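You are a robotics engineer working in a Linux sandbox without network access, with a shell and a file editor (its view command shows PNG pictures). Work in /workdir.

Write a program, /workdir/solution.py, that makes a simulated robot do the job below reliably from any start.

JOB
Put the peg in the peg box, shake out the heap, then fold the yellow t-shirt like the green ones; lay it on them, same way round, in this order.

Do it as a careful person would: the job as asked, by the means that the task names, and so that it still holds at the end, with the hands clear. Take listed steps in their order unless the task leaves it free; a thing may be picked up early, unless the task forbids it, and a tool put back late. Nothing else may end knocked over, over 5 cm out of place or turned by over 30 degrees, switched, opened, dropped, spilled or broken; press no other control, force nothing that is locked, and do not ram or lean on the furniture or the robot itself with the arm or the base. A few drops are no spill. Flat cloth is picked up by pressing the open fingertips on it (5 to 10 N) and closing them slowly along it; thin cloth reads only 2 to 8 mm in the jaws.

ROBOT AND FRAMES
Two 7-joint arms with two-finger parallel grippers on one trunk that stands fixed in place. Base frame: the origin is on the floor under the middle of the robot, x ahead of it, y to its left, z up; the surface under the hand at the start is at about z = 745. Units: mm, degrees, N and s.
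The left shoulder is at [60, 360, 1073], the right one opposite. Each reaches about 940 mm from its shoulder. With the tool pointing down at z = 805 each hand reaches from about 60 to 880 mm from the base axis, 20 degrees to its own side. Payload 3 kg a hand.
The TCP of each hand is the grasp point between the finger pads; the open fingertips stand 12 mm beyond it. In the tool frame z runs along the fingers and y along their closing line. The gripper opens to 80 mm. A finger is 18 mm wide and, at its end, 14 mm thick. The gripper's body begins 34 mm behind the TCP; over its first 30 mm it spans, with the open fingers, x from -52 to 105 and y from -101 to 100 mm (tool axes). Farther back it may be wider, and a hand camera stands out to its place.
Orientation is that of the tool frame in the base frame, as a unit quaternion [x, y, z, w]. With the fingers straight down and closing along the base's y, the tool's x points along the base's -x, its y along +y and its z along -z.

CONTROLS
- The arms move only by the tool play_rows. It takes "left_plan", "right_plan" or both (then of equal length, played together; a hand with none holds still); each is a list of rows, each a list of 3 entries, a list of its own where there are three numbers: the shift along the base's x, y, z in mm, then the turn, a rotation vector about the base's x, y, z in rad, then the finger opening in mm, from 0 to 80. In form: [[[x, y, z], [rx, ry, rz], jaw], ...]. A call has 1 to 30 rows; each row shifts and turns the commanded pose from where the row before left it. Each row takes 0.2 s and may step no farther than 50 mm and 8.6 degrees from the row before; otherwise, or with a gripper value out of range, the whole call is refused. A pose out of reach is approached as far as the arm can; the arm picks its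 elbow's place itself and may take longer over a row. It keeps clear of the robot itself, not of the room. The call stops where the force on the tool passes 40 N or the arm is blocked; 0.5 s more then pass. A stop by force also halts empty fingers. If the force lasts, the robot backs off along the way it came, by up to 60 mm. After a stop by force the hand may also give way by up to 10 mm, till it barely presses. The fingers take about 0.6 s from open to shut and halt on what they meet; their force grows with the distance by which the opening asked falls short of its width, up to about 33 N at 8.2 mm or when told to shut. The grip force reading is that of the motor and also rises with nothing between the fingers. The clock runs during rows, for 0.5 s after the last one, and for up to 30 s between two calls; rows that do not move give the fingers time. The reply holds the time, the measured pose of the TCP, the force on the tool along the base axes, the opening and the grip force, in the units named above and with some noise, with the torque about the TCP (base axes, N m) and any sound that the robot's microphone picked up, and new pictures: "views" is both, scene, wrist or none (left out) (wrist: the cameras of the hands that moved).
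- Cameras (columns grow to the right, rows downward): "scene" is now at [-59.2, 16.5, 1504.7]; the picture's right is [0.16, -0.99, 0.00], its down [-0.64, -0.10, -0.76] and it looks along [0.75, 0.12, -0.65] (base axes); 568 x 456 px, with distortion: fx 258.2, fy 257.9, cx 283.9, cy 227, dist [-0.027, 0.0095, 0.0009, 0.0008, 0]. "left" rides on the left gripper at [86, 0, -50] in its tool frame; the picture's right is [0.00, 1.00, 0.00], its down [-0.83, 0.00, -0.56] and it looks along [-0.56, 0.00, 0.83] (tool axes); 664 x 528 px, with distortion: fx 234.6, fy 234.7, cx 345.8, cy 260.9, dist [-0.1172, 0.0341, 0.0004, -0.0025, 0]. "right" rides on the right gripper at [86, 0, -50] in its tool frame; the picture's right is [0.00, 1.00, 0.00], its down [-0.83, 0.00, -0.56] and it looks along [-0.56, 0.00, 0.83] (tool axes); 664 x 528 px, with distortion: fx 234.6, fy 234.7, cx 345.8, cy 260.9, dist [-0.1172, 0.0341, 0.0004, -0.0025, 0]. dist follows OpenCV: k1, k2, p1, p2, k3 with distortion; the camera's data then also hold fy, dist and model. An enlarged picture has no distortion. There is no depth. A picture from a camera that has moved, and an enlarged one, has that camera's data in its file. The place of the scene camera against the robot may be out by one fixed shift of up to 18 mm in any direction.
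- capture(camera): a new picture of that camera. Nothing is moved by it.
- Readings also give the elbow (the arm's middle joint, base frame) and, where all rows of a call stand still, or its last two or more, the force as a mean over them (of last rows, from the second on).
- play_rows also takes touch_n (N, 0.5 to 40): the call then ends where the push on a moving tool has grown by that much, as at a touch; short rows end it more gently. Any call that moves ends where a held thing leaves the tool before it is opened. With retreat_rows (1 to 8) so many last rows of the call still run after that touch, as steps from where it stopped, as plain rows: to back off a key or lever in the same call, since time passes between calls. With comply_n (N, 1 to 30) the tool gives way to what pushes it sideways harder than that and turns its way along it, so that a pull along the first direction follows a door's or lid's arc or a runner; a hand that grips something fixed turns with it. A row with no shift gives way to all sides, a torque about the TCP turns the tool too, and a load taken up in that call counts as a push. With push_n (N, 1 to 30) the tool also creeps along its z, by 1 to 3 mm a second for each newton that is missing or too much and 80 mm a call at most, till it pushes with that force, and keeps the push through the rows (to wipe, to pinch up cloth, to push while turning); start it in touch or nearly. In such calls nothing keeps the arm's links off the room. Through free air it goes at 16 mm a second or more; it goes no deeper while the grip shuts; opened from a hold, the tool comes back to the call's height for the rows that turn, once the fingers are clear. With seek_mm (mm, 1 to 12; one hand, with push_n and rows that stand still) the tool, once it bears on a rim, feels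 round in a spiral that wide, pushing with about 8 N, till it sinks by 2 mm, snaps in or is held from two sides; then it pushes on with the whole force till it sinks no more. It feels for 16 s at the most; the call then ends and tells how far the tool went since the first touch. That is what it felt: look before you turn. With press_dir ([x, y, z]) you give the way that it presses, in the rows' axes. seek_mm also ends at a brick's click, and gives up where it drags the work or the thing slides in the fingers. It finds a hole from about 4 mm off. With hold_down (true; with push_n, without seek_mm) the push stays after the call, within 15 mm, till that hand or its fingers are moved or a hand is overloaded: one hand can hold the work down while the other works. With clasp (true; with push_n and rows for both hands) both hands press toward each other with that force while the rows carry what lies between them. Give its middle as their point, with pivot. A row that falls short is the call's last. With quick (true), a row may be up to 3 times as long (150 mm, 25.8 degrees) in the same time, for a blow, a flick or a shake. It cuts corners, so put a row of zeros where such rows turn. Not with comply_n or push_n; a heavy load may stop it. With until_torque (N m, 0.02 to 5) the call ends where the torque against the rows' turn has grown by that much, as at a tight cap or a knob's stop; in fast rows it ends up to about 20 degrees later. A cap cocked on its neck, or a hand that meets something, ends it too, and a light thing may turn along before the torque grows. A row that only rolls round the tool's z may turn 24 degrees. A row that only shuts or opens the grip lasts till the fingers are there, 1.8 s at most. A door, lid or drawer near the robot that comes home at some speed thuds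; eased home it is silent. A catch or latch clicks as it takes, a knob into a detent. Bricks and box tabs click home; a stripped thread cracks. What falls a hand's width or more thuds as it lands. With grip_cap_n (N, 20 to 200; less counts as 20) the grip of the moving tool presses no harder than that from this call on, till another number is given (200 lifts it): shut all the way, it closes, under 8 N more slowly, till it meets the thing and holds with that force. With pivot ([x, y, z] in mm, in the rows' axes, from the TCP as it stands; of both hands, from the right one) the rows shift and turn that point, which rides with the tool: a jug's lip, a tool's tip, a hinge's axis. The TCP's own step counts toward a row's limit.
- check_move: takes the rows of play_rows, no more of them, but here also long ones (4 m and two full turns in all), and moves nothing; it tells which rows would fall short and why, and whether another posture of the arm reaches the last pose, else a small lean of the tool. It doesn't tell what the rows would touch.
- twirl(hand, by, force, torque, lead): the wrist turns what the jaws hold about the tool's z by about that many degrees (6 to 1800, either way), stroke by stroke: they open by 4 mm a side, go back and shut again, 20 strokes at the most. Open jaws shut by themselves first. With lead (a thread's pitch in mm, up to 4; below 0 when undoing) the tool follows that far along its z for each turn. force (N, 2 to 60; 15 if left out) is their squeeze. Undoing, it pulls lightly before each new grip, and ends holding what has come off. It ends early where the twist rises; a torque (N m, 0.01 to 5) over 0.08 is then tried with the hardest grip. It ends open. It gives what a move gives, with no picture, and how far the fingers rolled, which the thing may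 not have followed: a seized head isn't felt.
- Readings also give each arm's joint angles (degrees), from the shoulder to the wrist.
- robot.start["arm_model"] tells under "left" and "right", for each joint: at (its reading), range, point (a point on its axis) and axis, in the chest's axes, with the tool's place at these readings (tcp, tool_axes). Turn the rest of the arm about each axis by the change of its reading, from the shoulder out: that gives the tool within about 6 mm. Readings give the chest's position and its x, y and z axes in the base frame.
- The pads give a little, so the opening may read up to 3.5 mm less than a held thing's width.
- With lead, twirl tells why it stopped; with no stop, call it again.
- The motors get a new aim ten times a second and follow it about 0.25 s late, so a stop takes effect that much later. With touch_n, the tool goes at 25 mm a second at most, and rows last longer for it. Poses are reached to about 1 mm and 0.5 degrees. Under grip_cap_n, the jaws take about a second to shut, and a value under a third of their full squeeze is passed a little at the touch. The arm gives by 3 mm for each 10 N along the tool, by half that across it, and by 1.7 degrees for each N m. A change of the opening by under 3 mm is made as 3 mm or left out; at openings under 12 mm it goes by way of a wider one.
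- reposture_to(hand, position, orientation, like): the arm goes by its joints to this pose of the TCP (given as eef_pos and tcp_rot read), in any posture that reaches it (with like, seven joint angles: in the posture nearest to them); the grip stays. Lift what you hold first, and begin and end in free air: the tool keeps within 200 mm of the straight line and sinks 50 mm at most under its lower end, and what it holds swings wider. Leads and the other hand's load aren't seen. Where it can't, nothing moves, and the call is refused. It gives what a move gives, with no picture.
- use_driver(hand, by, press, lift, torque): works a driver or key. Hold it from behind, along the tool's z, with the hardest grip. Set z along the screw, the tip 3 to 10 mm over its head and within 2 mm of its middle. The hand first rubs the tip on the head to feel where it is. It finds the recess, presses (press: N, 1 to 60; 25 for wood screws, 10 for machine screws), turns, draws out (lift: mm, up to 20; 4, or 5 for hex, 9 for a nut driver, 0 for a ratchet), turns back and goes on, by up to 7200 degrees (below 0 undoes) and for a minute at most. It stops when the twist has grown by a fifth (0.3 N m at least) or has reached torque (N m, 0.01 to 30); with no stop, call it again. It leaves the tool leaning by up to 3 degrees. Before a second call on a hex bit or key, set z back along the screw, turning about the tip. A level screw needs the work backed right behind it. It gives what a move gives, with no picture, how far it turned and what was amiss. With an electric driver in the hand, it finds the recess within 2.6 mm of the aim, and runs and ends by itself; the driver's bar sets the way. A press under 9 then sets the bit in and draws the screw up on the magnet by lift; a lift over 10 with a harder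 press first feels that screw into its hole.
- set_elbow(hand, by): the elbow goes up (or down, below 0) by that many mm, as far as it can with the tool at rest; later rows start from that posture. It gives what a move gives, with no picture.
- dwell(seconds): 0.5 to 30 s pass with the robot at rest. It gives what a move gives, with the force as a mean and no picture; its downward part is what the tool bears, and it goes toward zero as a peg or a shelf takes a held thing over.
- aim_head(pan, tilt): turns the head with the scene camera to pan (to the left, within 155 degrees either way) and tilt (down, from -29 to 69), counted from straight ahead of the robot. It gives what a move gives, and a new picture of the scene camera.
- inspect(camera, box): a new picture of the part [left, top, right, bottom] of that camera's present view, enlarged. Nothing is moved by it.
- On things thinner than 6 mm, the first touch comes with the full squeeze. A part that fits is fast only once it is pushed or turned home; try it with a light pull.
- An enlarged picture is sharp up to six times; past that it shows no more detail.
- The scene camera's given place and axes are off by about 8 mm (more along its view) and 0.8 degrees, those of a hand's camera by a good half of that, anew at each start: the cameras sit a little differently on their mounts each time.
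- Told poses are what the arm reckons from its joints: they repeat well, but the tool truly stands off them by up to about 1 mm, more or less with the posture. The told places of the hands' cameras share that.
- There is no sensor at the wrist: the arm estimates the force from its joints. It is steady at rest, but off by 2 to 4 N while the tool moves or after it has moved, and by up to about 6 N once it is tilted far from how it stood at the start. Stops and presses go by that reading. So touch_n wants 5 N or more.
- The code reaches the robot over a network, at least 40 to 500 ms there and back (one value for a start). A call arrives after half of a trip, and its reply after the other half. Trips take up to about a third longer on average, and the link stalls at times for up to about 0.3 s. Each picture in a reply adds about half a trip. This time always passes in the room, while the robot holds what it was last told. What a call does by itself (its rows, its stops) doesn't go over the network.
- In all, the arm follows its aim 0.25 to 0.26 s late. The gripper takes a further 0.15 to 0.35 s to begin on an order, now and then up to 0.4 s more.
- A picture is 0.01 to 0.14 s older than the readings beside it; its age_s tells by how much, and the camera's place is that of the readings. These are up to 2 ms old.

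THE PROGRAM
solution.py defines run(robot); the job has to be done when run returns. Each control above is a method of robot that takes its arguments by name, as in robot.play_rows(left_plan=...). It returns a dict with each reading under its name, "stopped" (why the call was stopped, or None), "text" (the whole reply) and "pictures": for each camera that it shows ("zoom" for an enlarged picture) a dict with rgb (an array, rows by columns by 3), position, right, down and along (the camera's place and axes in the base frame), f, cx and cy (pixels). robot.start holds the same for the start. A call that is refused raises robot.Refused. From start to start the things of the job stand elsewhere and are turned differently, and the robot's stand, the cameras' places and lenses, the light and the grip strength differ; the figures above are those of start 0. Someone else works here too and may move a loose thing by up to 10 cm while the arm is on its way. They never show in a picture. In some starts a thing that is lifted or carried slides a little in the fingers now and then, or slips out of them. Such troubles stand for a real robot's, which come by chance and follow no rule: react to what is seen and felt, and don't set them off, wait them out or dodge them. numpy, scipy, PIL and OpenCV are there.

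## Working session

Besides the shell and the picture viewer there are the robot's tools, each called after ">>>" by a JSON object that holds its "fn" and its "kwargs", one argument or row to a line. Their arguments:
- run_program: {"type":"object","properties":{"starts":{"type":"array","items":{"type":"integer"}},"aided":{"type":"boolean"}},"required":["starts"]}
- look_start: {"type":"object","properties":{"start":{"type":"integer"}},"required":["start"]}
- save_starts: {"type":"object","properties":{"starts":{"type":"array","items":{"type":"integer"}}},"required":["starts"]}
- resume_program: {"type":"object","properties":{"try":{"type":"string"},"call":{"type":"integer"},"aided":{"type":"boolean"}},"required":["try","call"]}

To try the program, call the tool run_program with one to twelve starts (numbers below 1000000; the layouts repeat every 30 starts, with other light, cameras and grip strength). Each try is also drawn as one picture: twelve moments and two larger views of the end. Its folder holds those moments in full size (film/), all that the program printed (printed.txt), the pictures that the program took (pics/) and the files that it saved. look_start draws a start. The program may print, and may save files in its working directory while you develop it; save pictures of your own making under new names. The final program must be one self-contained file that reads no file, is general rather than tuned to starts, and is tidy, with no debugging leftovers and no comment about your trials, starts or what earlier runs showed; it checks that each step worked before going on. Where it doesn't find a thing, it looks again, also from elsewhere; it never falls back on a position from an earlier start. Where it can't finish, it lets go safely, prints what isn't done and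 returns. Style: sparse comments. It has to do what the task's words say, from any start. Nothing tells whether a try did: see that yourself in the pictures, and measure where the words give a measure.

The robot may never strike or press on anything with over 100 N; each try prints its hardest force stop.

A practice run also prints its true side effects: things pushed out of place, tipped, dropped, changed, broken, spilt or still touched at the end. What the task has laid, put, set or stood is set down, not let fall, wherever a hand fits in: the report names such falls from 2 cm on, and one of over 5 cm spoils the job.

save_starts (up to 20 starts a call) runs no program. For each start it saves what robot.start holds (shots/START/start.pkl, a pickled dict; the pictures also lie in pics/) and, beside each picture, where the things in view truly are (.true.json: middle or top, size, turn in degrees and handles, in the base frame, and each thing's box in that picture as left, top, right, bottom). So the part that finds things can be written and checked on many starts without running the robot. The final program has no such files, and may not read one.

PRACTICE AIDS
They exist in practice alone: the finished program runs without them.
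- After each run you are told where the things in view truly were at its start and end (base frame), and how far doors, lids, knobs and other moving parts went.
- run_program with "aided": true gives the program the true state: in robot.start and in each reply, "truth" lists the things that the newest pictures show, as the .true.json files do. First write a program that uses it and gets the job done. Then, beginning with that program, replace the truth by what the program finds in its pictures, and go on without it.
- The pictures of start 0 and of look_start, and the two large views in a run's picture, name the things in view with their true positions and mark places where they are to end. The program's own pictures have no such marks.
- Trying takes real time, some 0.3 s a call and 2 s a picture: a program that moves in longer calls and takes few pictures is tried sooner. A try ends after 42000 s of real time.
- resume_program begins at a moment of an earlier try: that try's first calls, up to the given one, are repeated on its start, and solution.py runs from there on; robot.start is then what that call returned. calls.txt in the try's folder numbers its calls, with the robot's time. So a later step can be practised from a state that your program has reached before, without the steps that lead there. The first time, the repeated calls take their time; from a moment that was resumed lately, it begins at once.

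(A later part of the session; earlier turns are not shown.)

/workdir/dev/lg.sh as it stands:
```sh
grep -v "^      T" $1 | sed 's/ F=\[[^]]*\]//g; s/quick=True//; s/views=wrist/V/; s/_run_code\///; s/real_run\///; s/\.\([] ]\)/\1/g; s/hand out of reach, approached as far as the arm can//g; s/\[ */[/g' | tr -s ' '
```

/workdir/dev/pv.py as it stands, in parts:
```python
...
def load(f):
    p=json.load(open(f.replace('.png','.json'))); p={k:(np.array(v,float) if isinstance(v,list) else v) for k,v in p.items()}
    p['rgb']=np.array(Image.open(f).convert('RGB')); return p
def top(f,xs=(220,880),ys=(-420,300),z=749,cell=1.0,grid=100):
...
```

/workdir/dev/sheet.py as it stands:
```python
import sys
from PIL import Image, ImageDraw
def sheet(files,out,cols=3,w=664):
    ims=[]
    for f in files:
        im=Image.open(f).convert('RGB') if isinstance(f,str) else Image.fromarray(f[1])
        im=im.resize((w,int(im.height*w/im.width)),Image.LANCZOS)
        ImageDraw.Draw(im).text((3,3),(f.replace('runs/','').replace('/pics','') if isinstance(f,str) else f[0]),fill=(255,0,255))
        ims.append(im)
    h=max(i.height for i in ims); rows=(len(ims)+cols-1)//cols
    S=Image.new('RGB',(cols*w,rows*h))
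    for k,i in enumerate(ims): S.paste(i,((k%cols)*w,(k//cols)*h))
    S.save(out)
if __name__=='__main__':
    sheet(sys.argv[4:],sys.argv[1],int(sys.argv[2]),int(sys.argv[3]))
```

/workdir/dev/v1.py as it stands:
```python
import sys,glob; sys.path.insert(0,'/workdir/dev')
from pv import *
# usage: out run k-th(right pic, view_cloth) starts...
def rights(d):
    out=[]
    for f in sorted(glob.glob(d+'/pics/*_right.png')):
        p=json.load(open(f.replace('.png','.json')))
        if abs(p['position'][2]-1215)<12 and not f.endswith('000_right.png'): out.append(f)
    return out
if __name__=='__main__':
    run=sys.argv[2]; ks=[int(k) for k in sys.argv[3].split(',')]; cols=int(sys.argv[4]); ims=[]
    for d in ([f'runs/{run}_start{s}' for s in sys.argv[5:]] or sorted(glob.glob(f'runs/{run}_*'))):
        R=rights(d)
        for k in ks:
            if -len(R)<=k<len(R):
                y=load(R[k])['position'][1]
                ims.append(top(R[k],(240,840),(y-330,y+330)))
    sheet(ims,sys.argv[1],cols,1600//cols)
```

View /workdir/out/a.png

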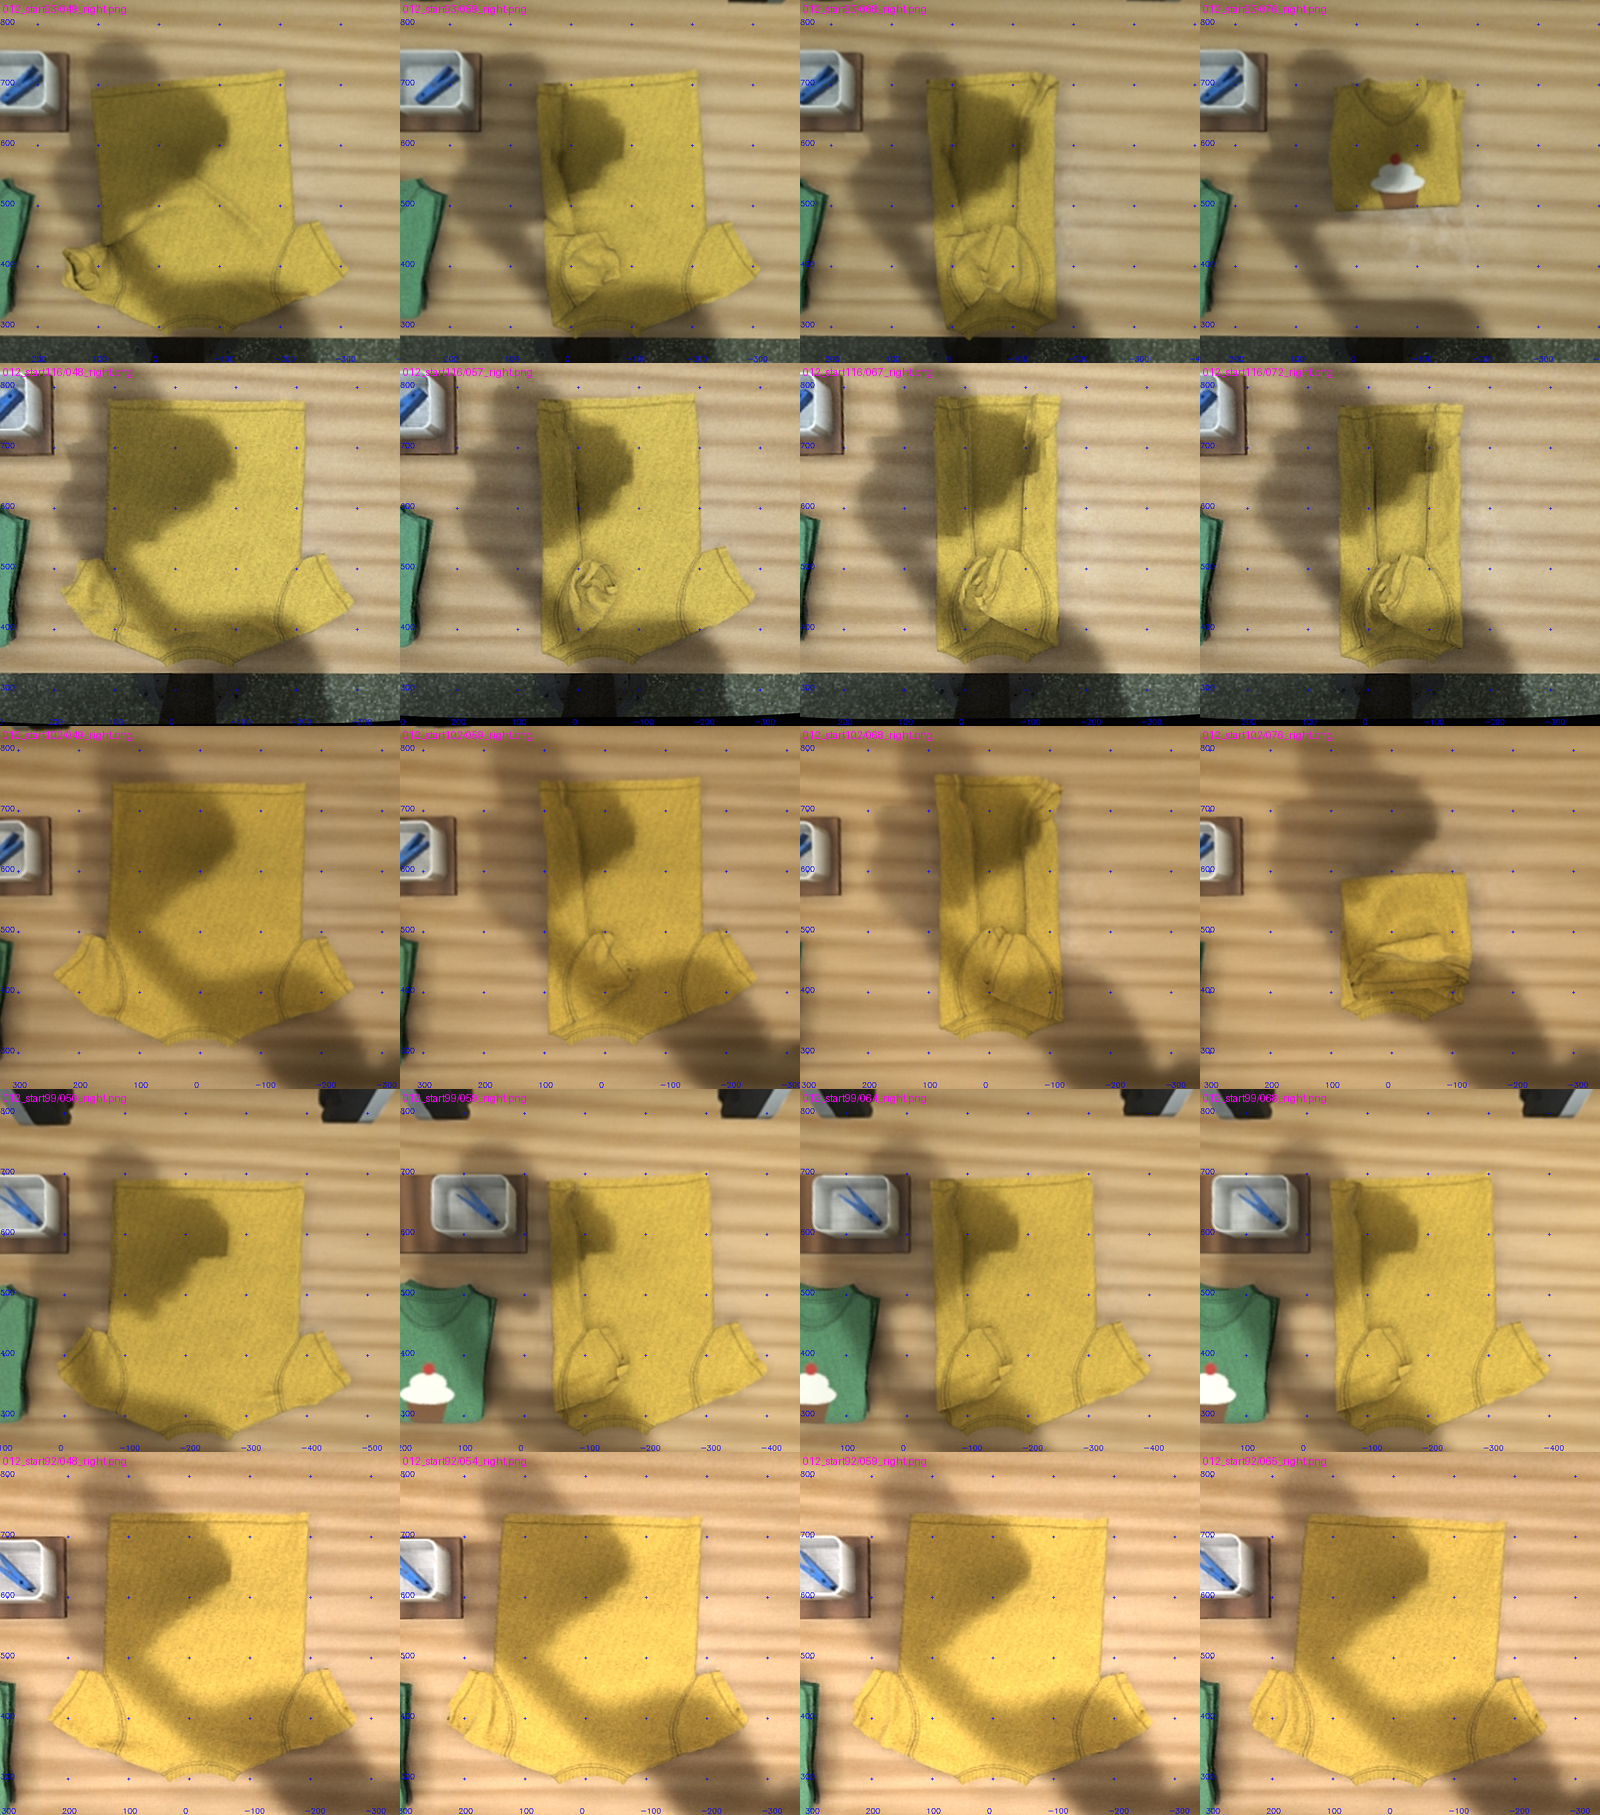

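```bash
cd /workdir; for s in 93 116; do ls runs/012_start$s/pics/*.png | tail -16 | xargs -n1 basename | tr '\n' ' '; echo; ls runs/012_start$s/film | tr '\n' ' '; echo; done; sh dev/lg.sh runs/012_start93/log.txt | tail -24 | cut -c1-200
```

```text
068_right.png 074_left.png 076_left.png 076_right.png 079_left.png 079_right.png 083_left.png 084_right.png 086_zoom.png 087_left.png 090_left.png 092_left.png 092_right.png 093_left.png 093_right.png 093_scene.png 
00_0s.png 01_11s.png 02_35s.png 03_46s.png 04_69s.png 05_81s.png 06_102s.png 07_117s.png 08_139s.png 09_159s.png 10_190s.png 11_196s.png 
072_right.png 078_left.png 080_left.png 080_right.png 083_left.png 083_right.png 087_left.png 088_right.png 090_zoom.png 091_left.png 094_left.png 096_left.png 096_right.png 097_left.png 097_right.png 097_scene.png 
00_0s.png 01_12s.png 02_36s.png 03_49s.png 04_73s.png 05_87s.png 06_106s.png 07_121s.png 08_146s.png 09_164s.png 10_199s.png 11_208s.png 
#50 +2779 t=152.4 [fold/fold_length/pinch] push_n=9 rows=5 | l [300 -9 761] o=2.3 q=[47, 23, 6, 146, -13, 10, -19] | r [309 -150 761] o=1.6 q=[37, 16, -1, 165, -13, -1, -43]
#51 +2893 t=158.8 [fold/fold_length] rows=16 | l [676 6 787] o=2.0 q=[-4, 87, 75, 59, -74, 92, -34] | r [684 -138 779] o=1.6 q=[12, 48, 5, 88, 7, 54, -80] TEXT ['left : row 16 (row 16: the arm would m
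NOTE length
#52 +2899 t=None [fold/fold_length/note] capture camera=left
#53 +2927 t=160.7 [fold/fold_length/let_go] rows=4 | l [680 8 788] o=40.2 q=[-4, 87, 75, 58, -74, 93, -35] | r [701 -137 786] o=39.8 q=[12, 50, 5, 83, 7, 57, -80] TEXT ['left : row 2 (row 2: the arm w
#54 +2948 t=163.3 [fold/view_cloth/look] V rows=8 | l [520 390 1035] o=80.0 q=[-92, 70, 109, 132, -63, 90, -2] | r [565 -72 1141] o=79.6 q=[30, 14, -3, 87, 8, 93, 25]
#55 +2957 t=168.0 [fold/view_cloth/tidy] reposture_to hand=left position=[520.0, 390.2, 1035.4] orientation=[0.381, 0.925, 0.001, -0.002] like=[-3.756201999423404, -10, 0, 130, 0, 60, -48.528933125371
#56 +2964 t=170.1 [view_pile/look] V rows=6 | l [499 306 1071] o=80.0 q=[-2, -7, 8, 125, 2, 79, 4] | r [520 -391 1035] o=79.6 q=[15, -12, -18, 137, -4, 55, -45]
NOTE packet [596.7, -68.2] 0.0 218.0 214.0 0.9
#57 +2992 t=174.0 [stack/pinch] rows=10 | l [502 12 773] o=49.9 q=[23, 32, 11, 126, -25, 15, -30] | r [511 -148 773] o=49.5 q=[29, 26, -3, 139, 5, 8, -71]
#58 +3266 t=180.6 [stack/pinch] push_n=10 rows=5 | l [505 12 764] o=7.4 q=[24, 34, 10, 125, -25, 13, -29] | r [514 -147 763] o=6.6 q=[29, 28, -2, 138, 5, 6, -71]
NOTE grip
#59 +3276 t=None [_run_module_as_main/stack/note] capture camera=left
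#60 +3286 t=None [_run_module_as_main/stack/note] capture camera=right
#61 +3348 t=183.7 [stack] rows=8 | l [636 12 1034] o=7.4 q=[7, 26, 28, 90, -13, 66, -50] | r [636 -149 1033] o=6.6 q=[25, 13, -6, 106, 1, 60, -71]
NOTE lifted
#62 +3358 t=None [_run_module_as_main/stack/note] inspect camera=scene box=[150, 60, 510, 400]
#63 +3368 t=None [_run_module_as_main/stack/note] capture camera=left
#64 +3558 t=190.2 [stack] rows=19 | l [387 392 836] o=7.4 q=[-110, 52, 85, 161, -80, 53, -49] | r [364 234 828] o=6.6 q=[59, 39, 3, 99, -3, 42, -18] TEXT ["left : row 18 (row 18: the arm would meet th
NOTE laid
#65 +3568 t=None [_run_module_as_main/stack/note] capture camera=left
#66 +3614 t=192.5 [stack/let_go] rows=4 | l [387 392 835] o=49.9 q=[-110, 52, 85, 161, -80, 53, -50] | r [346 236 836] o=50.3 q=[61, 37, 2, 101, -2, 41, -17] TEXT ["left : row 2 (row 2: the arm would 
#67 +3625 t=193.5 [look] V rows=11 | l [387 392 836] o=49.9 q=[-110, 52, 85, 161, -80, 53, -50] | r [346 236 905] o=50.3 q=[61, 30, 3, 100, -2, 48, -17] TEXT ["left : row 1 (row 1: the arm would meet 
#68 +3634 t=195.6 [_run_module_as_main/_run_code] views=both rows=5 | l [520 540 1136] o=80.0 q=[-115, 45, 113, 119, -40, 84, -34] | r [462 107 856] o=50.3 q=[35, 26, 13, 120, 12, 22, -54]
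```

```bash
cd /workdir; A=runs/012_start93; B=runs/012_start116; python3 dev/sheet.py out/a.png 3 530 $A/pics/086_zoom.png $A/pics/093_left.png $A/pics/093_right.png $B/pics/080_right.png $B/pics/090_zoom.png $B/pics/096_left.png $B/pics/097_right.png $B/pics/097_left.png $B/pics/083_left.png
```

```text
(no output)
```

View /workdir/out/a.png

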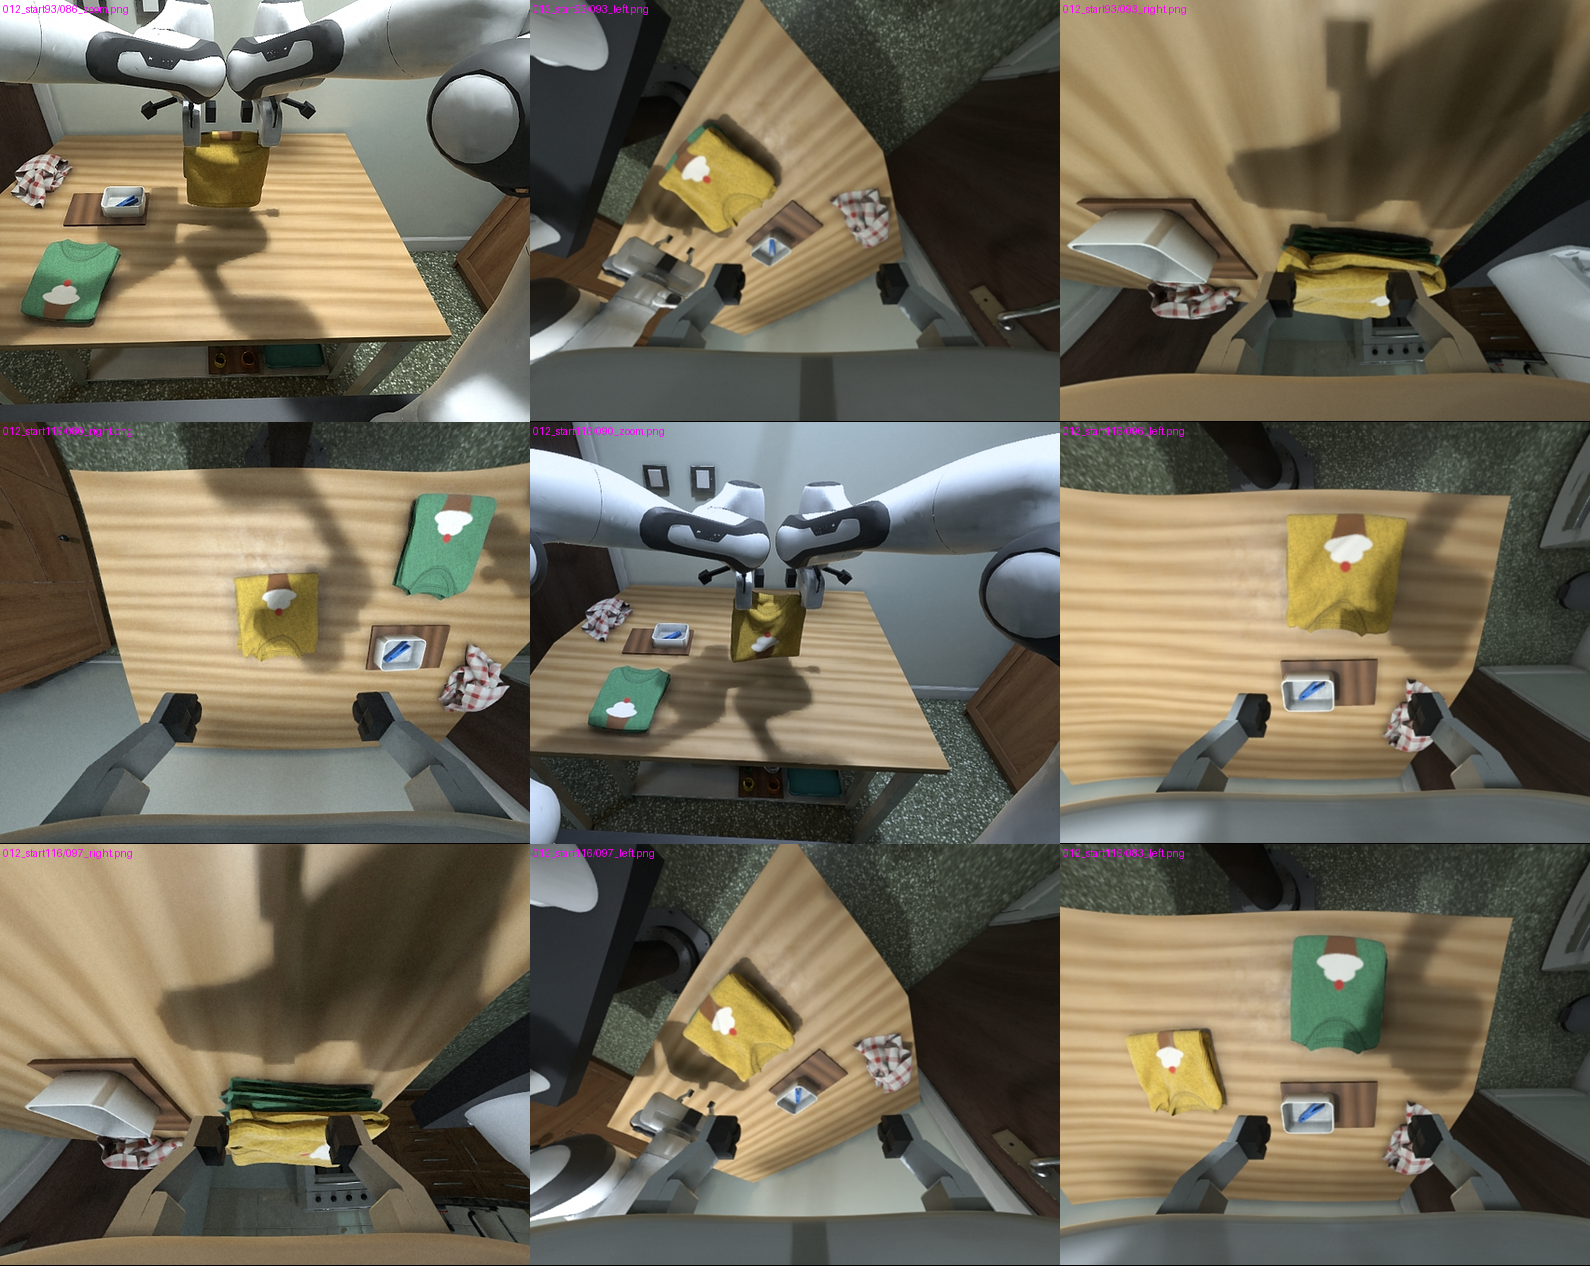

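```bash
cd /workdir; cat dev/pv.py; cat > /tmp/a.py <<'E'
import sys; sys.path.insert(0,'/workdir/dev')
from pv import *
B='runs/012_start116/pics/'
ims=[top(B+'083_left.png',(340,660),(170,490),z=787),top(B+'096_left.png',(340,660),(170,490),z=797),top(B+'080_right.png',(510,830),(-220,100),z=755)]
for f in (B+'097_right.png','runs/012_start93/pics/093_right.png'):
    im=cv2.imread(f)[230:460,230:500,::-1][::-1,::-1]
    ims.append(cv2.resize(im,(810,690),interpolation=cv2.INTER_CUBIC))
ims.append(top('runs/012_start93/pics/076_right.png',(440,760),(-230,90),z=755))
sheet(ims,'out/a.png',3,530)
E
python3 /tmp/a.py
```

```text
import sys,json,glob; sys.path.insert(0,'/workdir/dev')
import numpy as np, cv2
from PIL import Image
from sheet import sheet
from base import project
def load(f):
    p=json.load(open(f.replace('.png','.json'))); p={k:(np.array(v,float) if isinstance(v,list) else v) for k,v in p.items()}
    p['rgb']=np.array(Image.open(f).convert('RGB')); return p
def top(f,xs=(220,880),ys=(-420,300),z=749,cell=1.0,grid=100):
    p=load(f) if isinstance(f,str) else f
    x,y=np.meshgrid(np.arange(xs[1],xs[0],-cell),np.arange(ys[1],ys[0],-cell),indexing='ij')
    uv=project(p,np.stack([x,y,x*0+z],-1)).astype(np.float32)
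    im=cv2.remap(p['rgb'],uv[...,0],uv[...,1],cv2.INTER_CUBIC)
    for gx in range(0,1200,grid):
        for gy in range(-900,900,grid):
            cv2.drawMarker(im,(int((ys[1]-gy)/cell),int((xs[1]-gx)/cell)),(0,0,255),cv2.MARKER_CROSS,5)
        cv2.putText(im,str(gx),(0,int((xs[1]-gx)/cell)),0,.4,(0,0,255))
    for gy in range(-900,900,grid): cv2.putText(im,str(gy),(int((ys[1]-gy)/cell)-10,im.shape[0]-3),0,.4,(0,0,255))
    return (f.replace('runs/','').replace('/pics','') if isinstance(f,str) else '',im)Traceback (most recent call last):
  File "/tmp/a.py", line 9, in <module>
    sheet(ims,'out/a.png',3,530)
    ~~~~~^^^^^^^^^^^^^^^^^^^^^^^
  File "/workdir/dev/sheet.py", line 8, in sheet
    ImageDraw.Draw(im).text((3,3),(f.replace('runs/','').replace('/pics','') if isinstance(f,str) else f[0]),fill=(255,0,255))
    ~~~~~~~~~~~~~~~~~~~~~~~^^^^^^^^^^^^^^^^^^^^^^^^^^^^^^^^^^^^^^^^^^^^^^^^^^^^^^^^^^^^^^^^^^^^^^^^^^^^^^^^^^^^^^^^^^^^^^^^^^^
    ink = getink(fill)
    ink, fill_ink = self._getink(fill)
                    ~~~~~~~~~~~~^^^^^^
    result_ink = self.draw.draw_ink(ink)
TypeError: color must be int or single-element tuple
```

View /workdir/out/a.png

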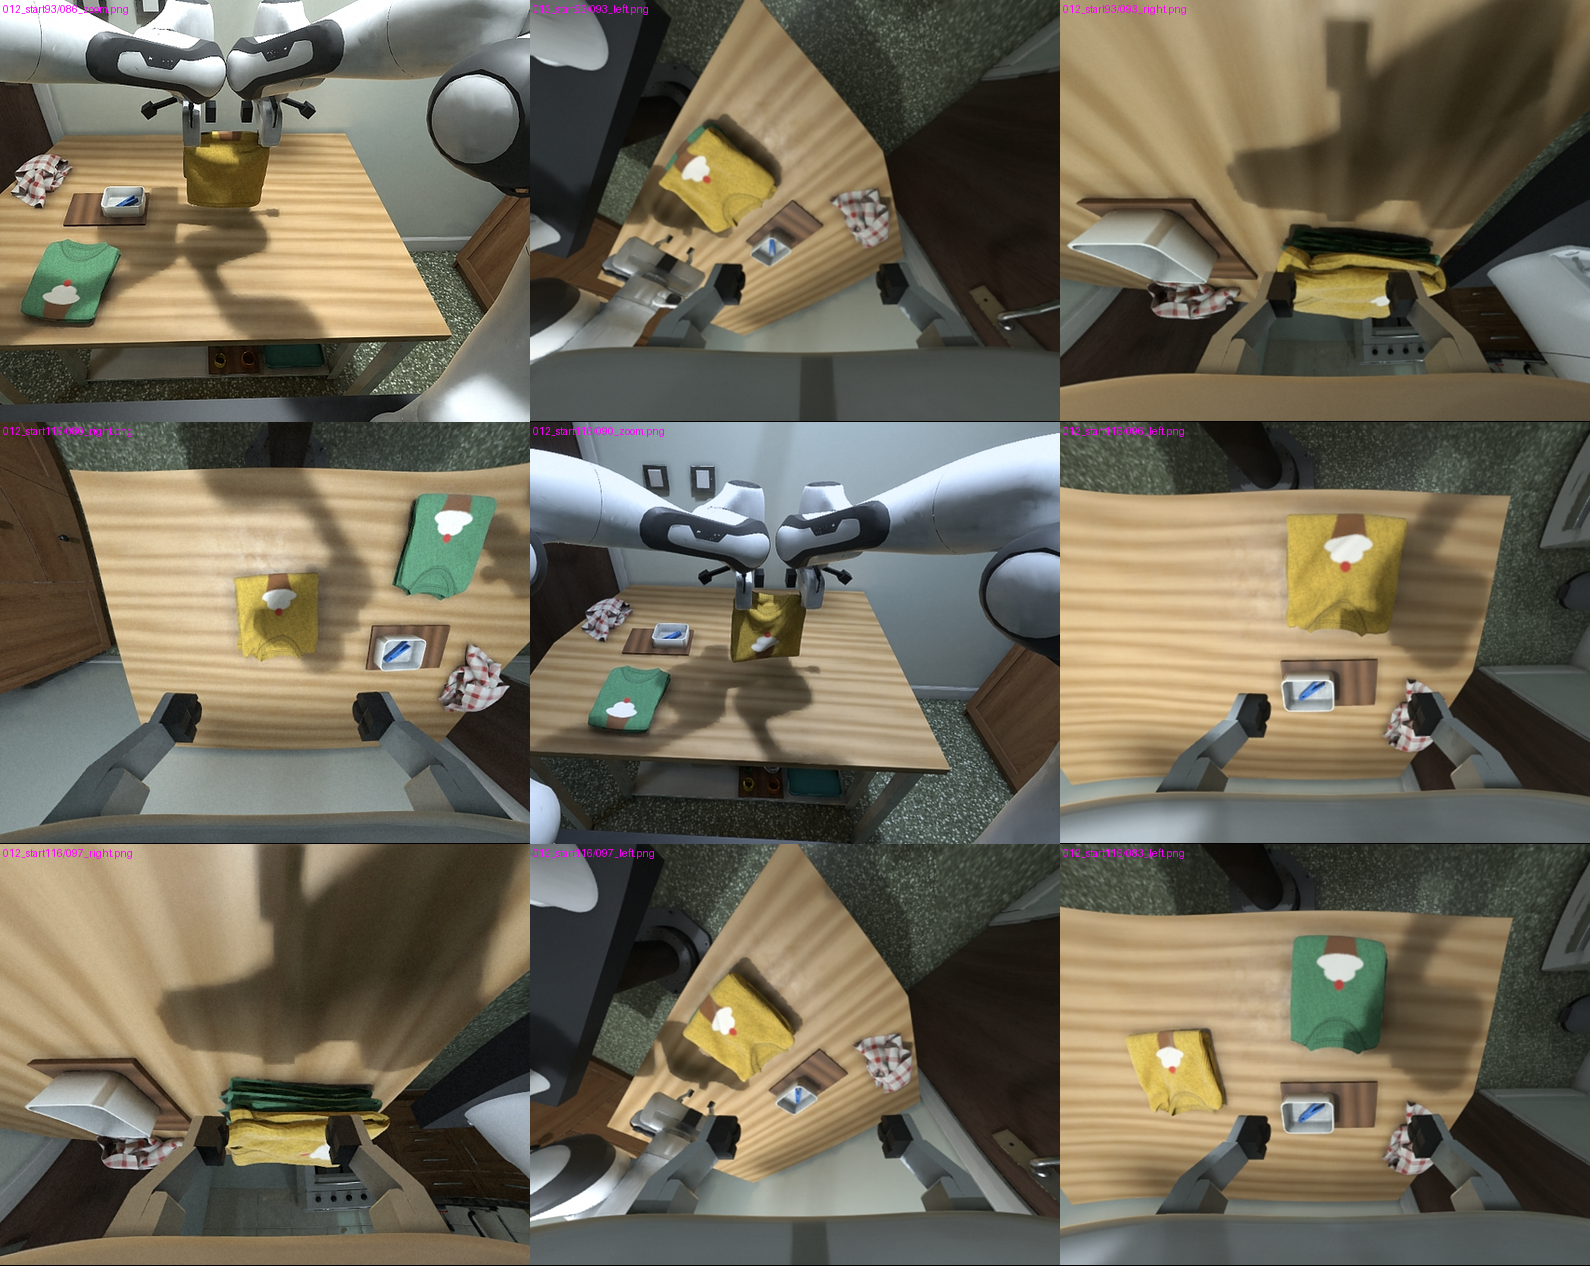

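```bash
cd /workdir; sed -i "s/ims.append(cv2.resize(im,(810,690),interpolation=cv2.INTER_CUBIC))/ims.append(('side',cv2.resize(im,(810,690),interpolation=cv2.INTER_CUBIC)))/; s#out/a.png#out/b.png#; s/3,530/3,420/" /tmp/a.py; python3 /tmp/a.py; grep "^      T" runs/012_start116/log.txt | tail -1 | cut -c1-400; grep "^      T" runs/012_start93/log.txt | tail -1 | cut -c1-400; python3 - <<'E'
import json
d=json.load(open('/workdir/shots/26/pics/000_scene.true.json')) if __import__('os').path.exists('/workdir/shots/26/pics/000_scene.true.json') else None
for t in (d if isinstance(d,list) else d.get('things',d)):
    if 'green' in str(t) or 'yellow' in str(t): print(t)
E
```

```text
      T [[583, 383, 797], [574, 268, 802], [520, 333, 792], [490, 361, 792], [598, 331, 790]] {'top_z': 826.0, 'lies_open': 0.29}
      T [[563, 363, 788], [535, 218, 801], [434, 272, 791], [476, 310, 792], [546, 291, 800]] {'top_z': 823.0, 'lies_open': 0.31}
{'name': 'yellow t-shirt', 'centre': [814.0, -335.0, 777.0], 'corners': [[708.0, -296.0, 749.0], [875.0, -447.0, 754.0], [918.0, -368.0, 747.0], [732.0, -244.0, 748.0]], 'top_z': 856.0, 'own_corners': [[736.0, -349.0, 746.0], [807.0, -332.0, 746.0], [874.0, -428.0, 746.0], [751.0, -265.0, 746.0]], 'lies_open': 0.2, 'neck': [900.0, -348.0, 750.0], 'box': [327, 211, 364, 244]}
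{'name': 'folded green t-shirt', 'centre': [497.0, 334.0, 776.0], 'size': [189.0, 229.0, 21.0], 'yaw': -94.0, 'tilt': 0, 'foot_top_z': [766.0, 787.0], 'box': [174, 260, 230, 304]}
{'name': 'folded green t-shirt', 'centre': [507.0, 333.0, 755.0], 'size': [189.0, 229.0, 21.0], 'yaw': -96.0, 'tilt': 0, 'foot_top_z': [743.0, 767.0], 'box': [174, 266, 231, 306]}
```

View /workdir/out/b.png

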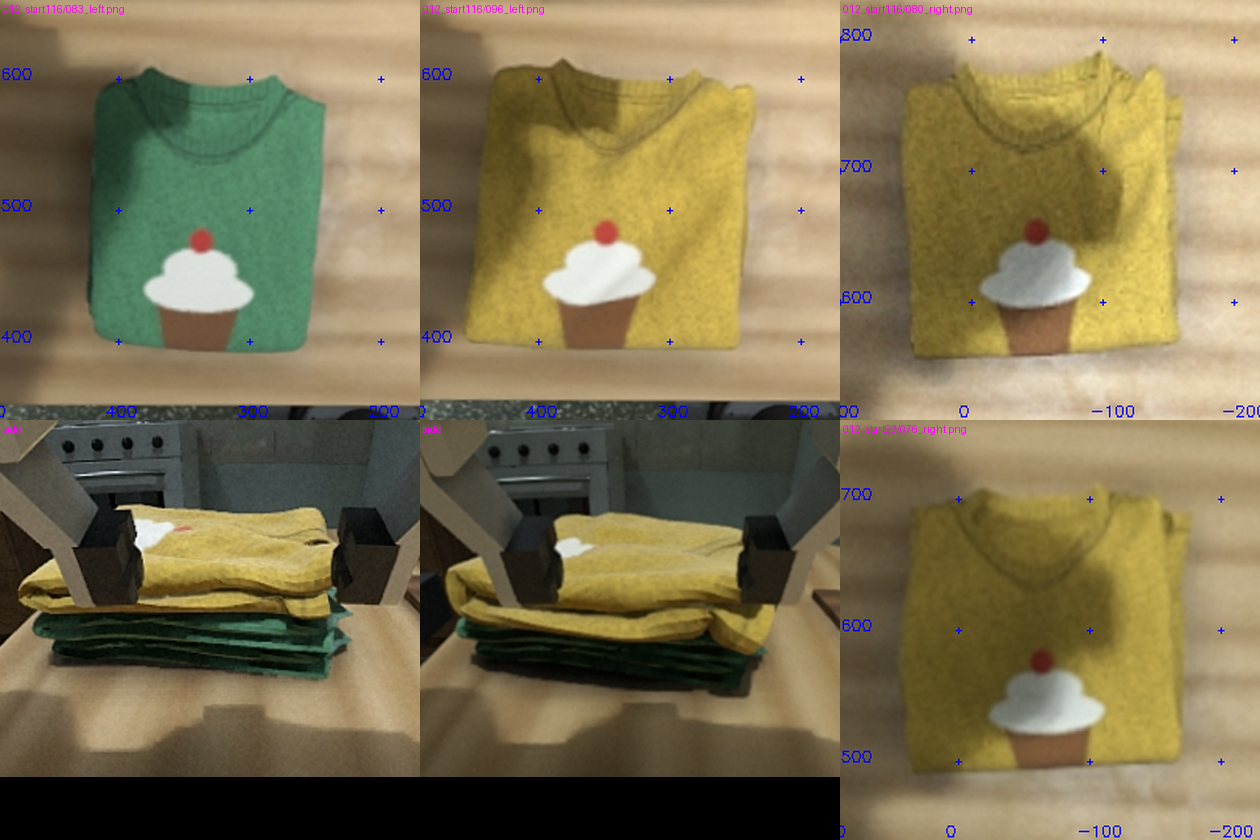

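```bash
cd /workdir; grep -n "push_n\|def pinch" dev/e1.py dev/e2.py dev/e3.py dev/e4.py | cut -c1-200; grep -n -A26 "def hang_out\|def draw\|def drag" dev/e3.py | cut -c1-220 | head -70; cat dev/fake.py | head -95 | cut -c1-200
```

```text
dev/e2.py:13:def pinch(b, h, xy, yaw, opening=40):
dev/e2.py:17:    r=b.rows({h: [[z,z,opening]]*3+[[z,z,opening*k/5] for k in (4,3,2,1,0)]}, push_n=7, views="wrist")
dev/e3.py:3:def pinch(A, spots, opening=40, slow=False, z=TABLE):
dev/e3.py:13:    A.play({h: rows for h in spots}, push_n=7, views="wrist")
29:def drag(A, R, h, Y0, low=880):
30-    o = OTHER[h]
31-    if h == "right":
32-        a, b = np.array([580, Y0 - 80]), np.array([480, Y0 - 560])
33-    else:
34-        a, b = np.array([740, max(Y0 - 380, -170)]), np.array([320, Y0 - 120])
35-    yaw = -90 * SIDE[h] if h == "right" else -45
36-    top = {h: pose_at(h, a, 1290, yaw)}
37-    p = A.pose(h); p[2] += 150
38-    away = pose_at(o, (480, 430 * SIDE[o] + min(0, a[1]) * (o == "right")), 1100, -90 * SIDE[o])
39-    first = {h: pose_at(h, p[:2], p[2], p[3])}
40-    if A.jaw[o] == 0:
41-        A.move(first, {"jaw": {o: 80}}, {**top, o: away}, *shake(top))
42-    else:
43-        A.move(first, {**top, o: away}, *shake(top))
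44-    snap(R)
45-    m = a + (b - a) * 0.3
46-    r = A.move({h: pose_at(h, b, low, yaw), "speed": 60}, {o: viewpoint(o, m + [0, 60 * SIDE[o]], 400, -90 * SIDE[o])}, views="both")
47-    plan = Plan(r["pictures"][o], TABLE + 4)
48-    pts = plan.points(largest(plan.yellow()))
49-    p, v = tip_of(pts, pts @ unit(a - b))
50-    print("tip", p, v)
51-    return p, v
52-
53-def hang(A, R, Y0, d, x, test):
54-    yc = max(Y0 - 300, -260)
55-    P = lambda d, z=1200: {h: pose_at(h, (x, yc + SIDE[h] * d / 2), z, -90 * SIDE[h]) for h in HANDS}

class Fake:
    """Paints a scripted paper shirt into the wrist pictures, to exercise the motions."""
    def __init__(s, robot, stage):
        s.r = robot; s.start = robot.start; s.Refused = robot.Refused; s.stage = stage
        s.g = truth(robot.start, "folded green t-shirt")
        p = find_pile(robot.start["pictures"]["scene"])
        s.g = Frame(s.g[0]["centre"][:2], s.g[0]["yaw"] + 90) if s.g else Frame(p.centre, heading(p.axis))
        s.corner = table_corner(robot.start["pictures"]["scene"])
        G = np.mgrid[-260:260:2., -430:4:2.].reshape(2, -1).T; a = np.abs(G[:, 0])
        s.flat = G[(G[:, 1] < top_edge(a)) & (G[:, 1] > -423) & ((a < 158) | (G[:, 1] > -170) & (G[:, 1] + 97 > (a - 250) * 1.6))]
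        c = np.array(truth(robot.start, "yellow t-shirt")[0]["centre"][:2])
        s.P = c + (G + [0, 200])[np.linalg.norm(G + [0, 200], axis=1) < 90]
        s.jaw = dict.fromkeys(HANDS, 80); s.grab = {}; s.drop = {}; s.far = 0
    def strip(s, a, way, n):
        f = Frame(a, heading(way)); G = np.mgrid[-50:50:2., 0:n:2.].reshape(2, -1).T; G = G[np.abs(G[:, 0]) < n - G[:, 1]]
        s.P = f.at(G[:, 0], G[:, 1])
    def place(s, P, a, b):
        l, r = s.drop["left"], s.drop["right"]
        u, v = Frame((a + b) / 2, heading(a - b)).local(P)
        s.P = Frame((l + r) / 2, heading(l - r)).at(u, v)
    def fold(s, P, o, n):
        d = (P - o) @ n
        return P - 2 * np.outer(np.maximum(d, 0), n)
    def released(s):
        if s.stage == -1: s.strip(s.drop["right"], (0, -1), 300)
        elif s.stage == 0: s.strip(s.drop["right"], (260, -570), 500)
        elif s.stage == 1:
            a, b = np.array([-150., -415]), np.array([218., -98])
            n = unit(a - b); s.place(s.fold(s.flat, a, np.array([-n[1], n[0]])), b, a)
        elif s.stage == 2:
            u = TUNE["shoulder"]; s.place(s.flat, np.array([u, top_edge(u) - 25]), np.array([-u, top_edge(u) - 25]))
        elif s.stage < 6:
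            h = "right" if s.stage == 3 else "left"
            n = unit(s.far - s.drop[h]) if False else np.array({3: (0, 1), 4: (0, -1), 5: (1 if TUNE["flip"] else -1, 0)}[s.stage], float)
            pull = max(0, max((p - s.grab[h]) @ n for p in s.path[h]) + (14 if s.stage == 3 else 0)); pull *= pull > 16
            s.P = s.fold(s.P + (16 + pull) * n, (s.grab[h] + pull * n + s.drop[h]) / 2 - 3 * n, n)
        else:
            s.P = s.g.at(*Frame(Rect(s.P, 2).centre, 0).local(s.P))
        s.stage += 1
    def paint(s, pic):
        im = np.zeros_like(pic["rgb"]); im[:] = (60, 70, 55)
        def poly(P, z, col):
            P = np.concatenate([np.linspace(a, b, 30) for a, b in zip(P, np.roll(P, -1, 0))])
            cv2.fillPoly(im, [project(pic, np.c_[P, np.full(len(P), z)]).clip(-3000, 3000).astype(np.int32)], col)
        H, W = im.shape[:2]; K = np.array([[pic["f"], 0, pic["cx"]], [0, pic["fy"], pic["cy"]], [0, 0, 1]])
        if not hasattr(s, "rays"):
            s.rays = cv2.undistortPoints(np.mgrid[:H, :W][::-1].reshape(2, -1).T.astype(float)[:, None], K, np.array(pic["dist"]))[:, 0]
        d = np.outer(s.rays[:, 0], pic["right"]) + np.outer(s.rays[:, 1], pic["down"]) + pic["along"]
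        on = lambda z: (np.array(pic["position"]) + d * ((z - pic["position"][2]) / np.minimum(d[:, 2:], -1e-3)))[:, :2]
        px = im.reshape(-1, 3); w = on(745) - s.corner
        px[(w > 0).all(1) & (w < (800, 1200)).all(1)] = (190, 152, 103)
        u, v = s.g.local(on(775)); px[(abs(u) < 90) & (abs(v) < 108)] = (60, 120, 70); px[(abs(u) < 30) & (abs(v + 50) < 20)] = (210, 210, 200)
        m = np.zeros((700, 1000), np.uint8); ij = ((s.P + (0, 1000)) / 2).round().astype(int).clip(0, (699, 999)); m[ij[:, 0], ij[:, 1]] = 1
        m = ndi.binary_closing(m, np.ones((3, 3))); ij = ((on(749) + (0, 1000)) / 2).round().astype(int).clip(0, (699, 999))
        px[m[ij[:, 0], ij[:, 1]]] = (200, 165, 55)
        return dict(pic, rgb=px.reshape(im.shape))
    def __getattr__(s, name):
        def call(**kw):
            before = getattr(s, "rep", s.start)
            rep = dict(getattr(s.r, name)(**kw))
            if "left_eef_pos" not in rep or name in ("capture", "inspect"): return rep
            s.rep = rep
            for h in HANDS:
                tip = (rep[h + "_eef_pos"] + Rot.from_quat(rep[h + "_tcp_rot"]).apply([0, 0, 12]))[:2]
                old = (before[h + "_eef_pos"] + Rot.from_quat(before[h + "_tcp_rot"]).apply([0, 0, 12]))[:2]
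                if h + "_plan" in kw:
                    j = kw[h + "_plan"][-1][2]
                    if j == 0 and s.jaw[h] > 0: s.grab[h] = tip; s.__dict__.setdefault("path", {})[h] = [tip]
                    elif j == 0: s.path[h] += list(old + np.cumsum([r[0][:2] for r in kw[h + "_plan"]], 0))
                    opened = j > 0 and s.jaw[h] == 0
                    s.jaw[h] = j
                    if opened:
                        s.drop[h] = old
                        if min(s.jaw.values()) > 0: s.released()
                if s.jaw[h] == 0: rep[h + "_opening"] = 3.0
            rep["pictures"] = {c: s.paint(p) if c in HANDS else p for c, p in rep.get("pictures", {}).items()} if kw.get("views") else {}
            return rep
        if name in ("rep", "rays", "path"): raise AttributeError(name)
        return call

def dry_start(A, area):
    guess = lay_flat(A, area, Frame((440, area.mid + 30), 200))
    cloth = view_cloth(A, guess.at(0, -LENGTH / 2))
    return cloth, fit_shirt(cloth, guess)[0]

mount_error = lambda *a: np.zeros(3)
real_run = run
def run(robot):
    real_run(Fake(robot, -1 if DRY == 1 else 2))
```

```bash
cd /workdir; python3 dev/v1.py out/a.png 009 -1 6
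```

```text
(no output)
```

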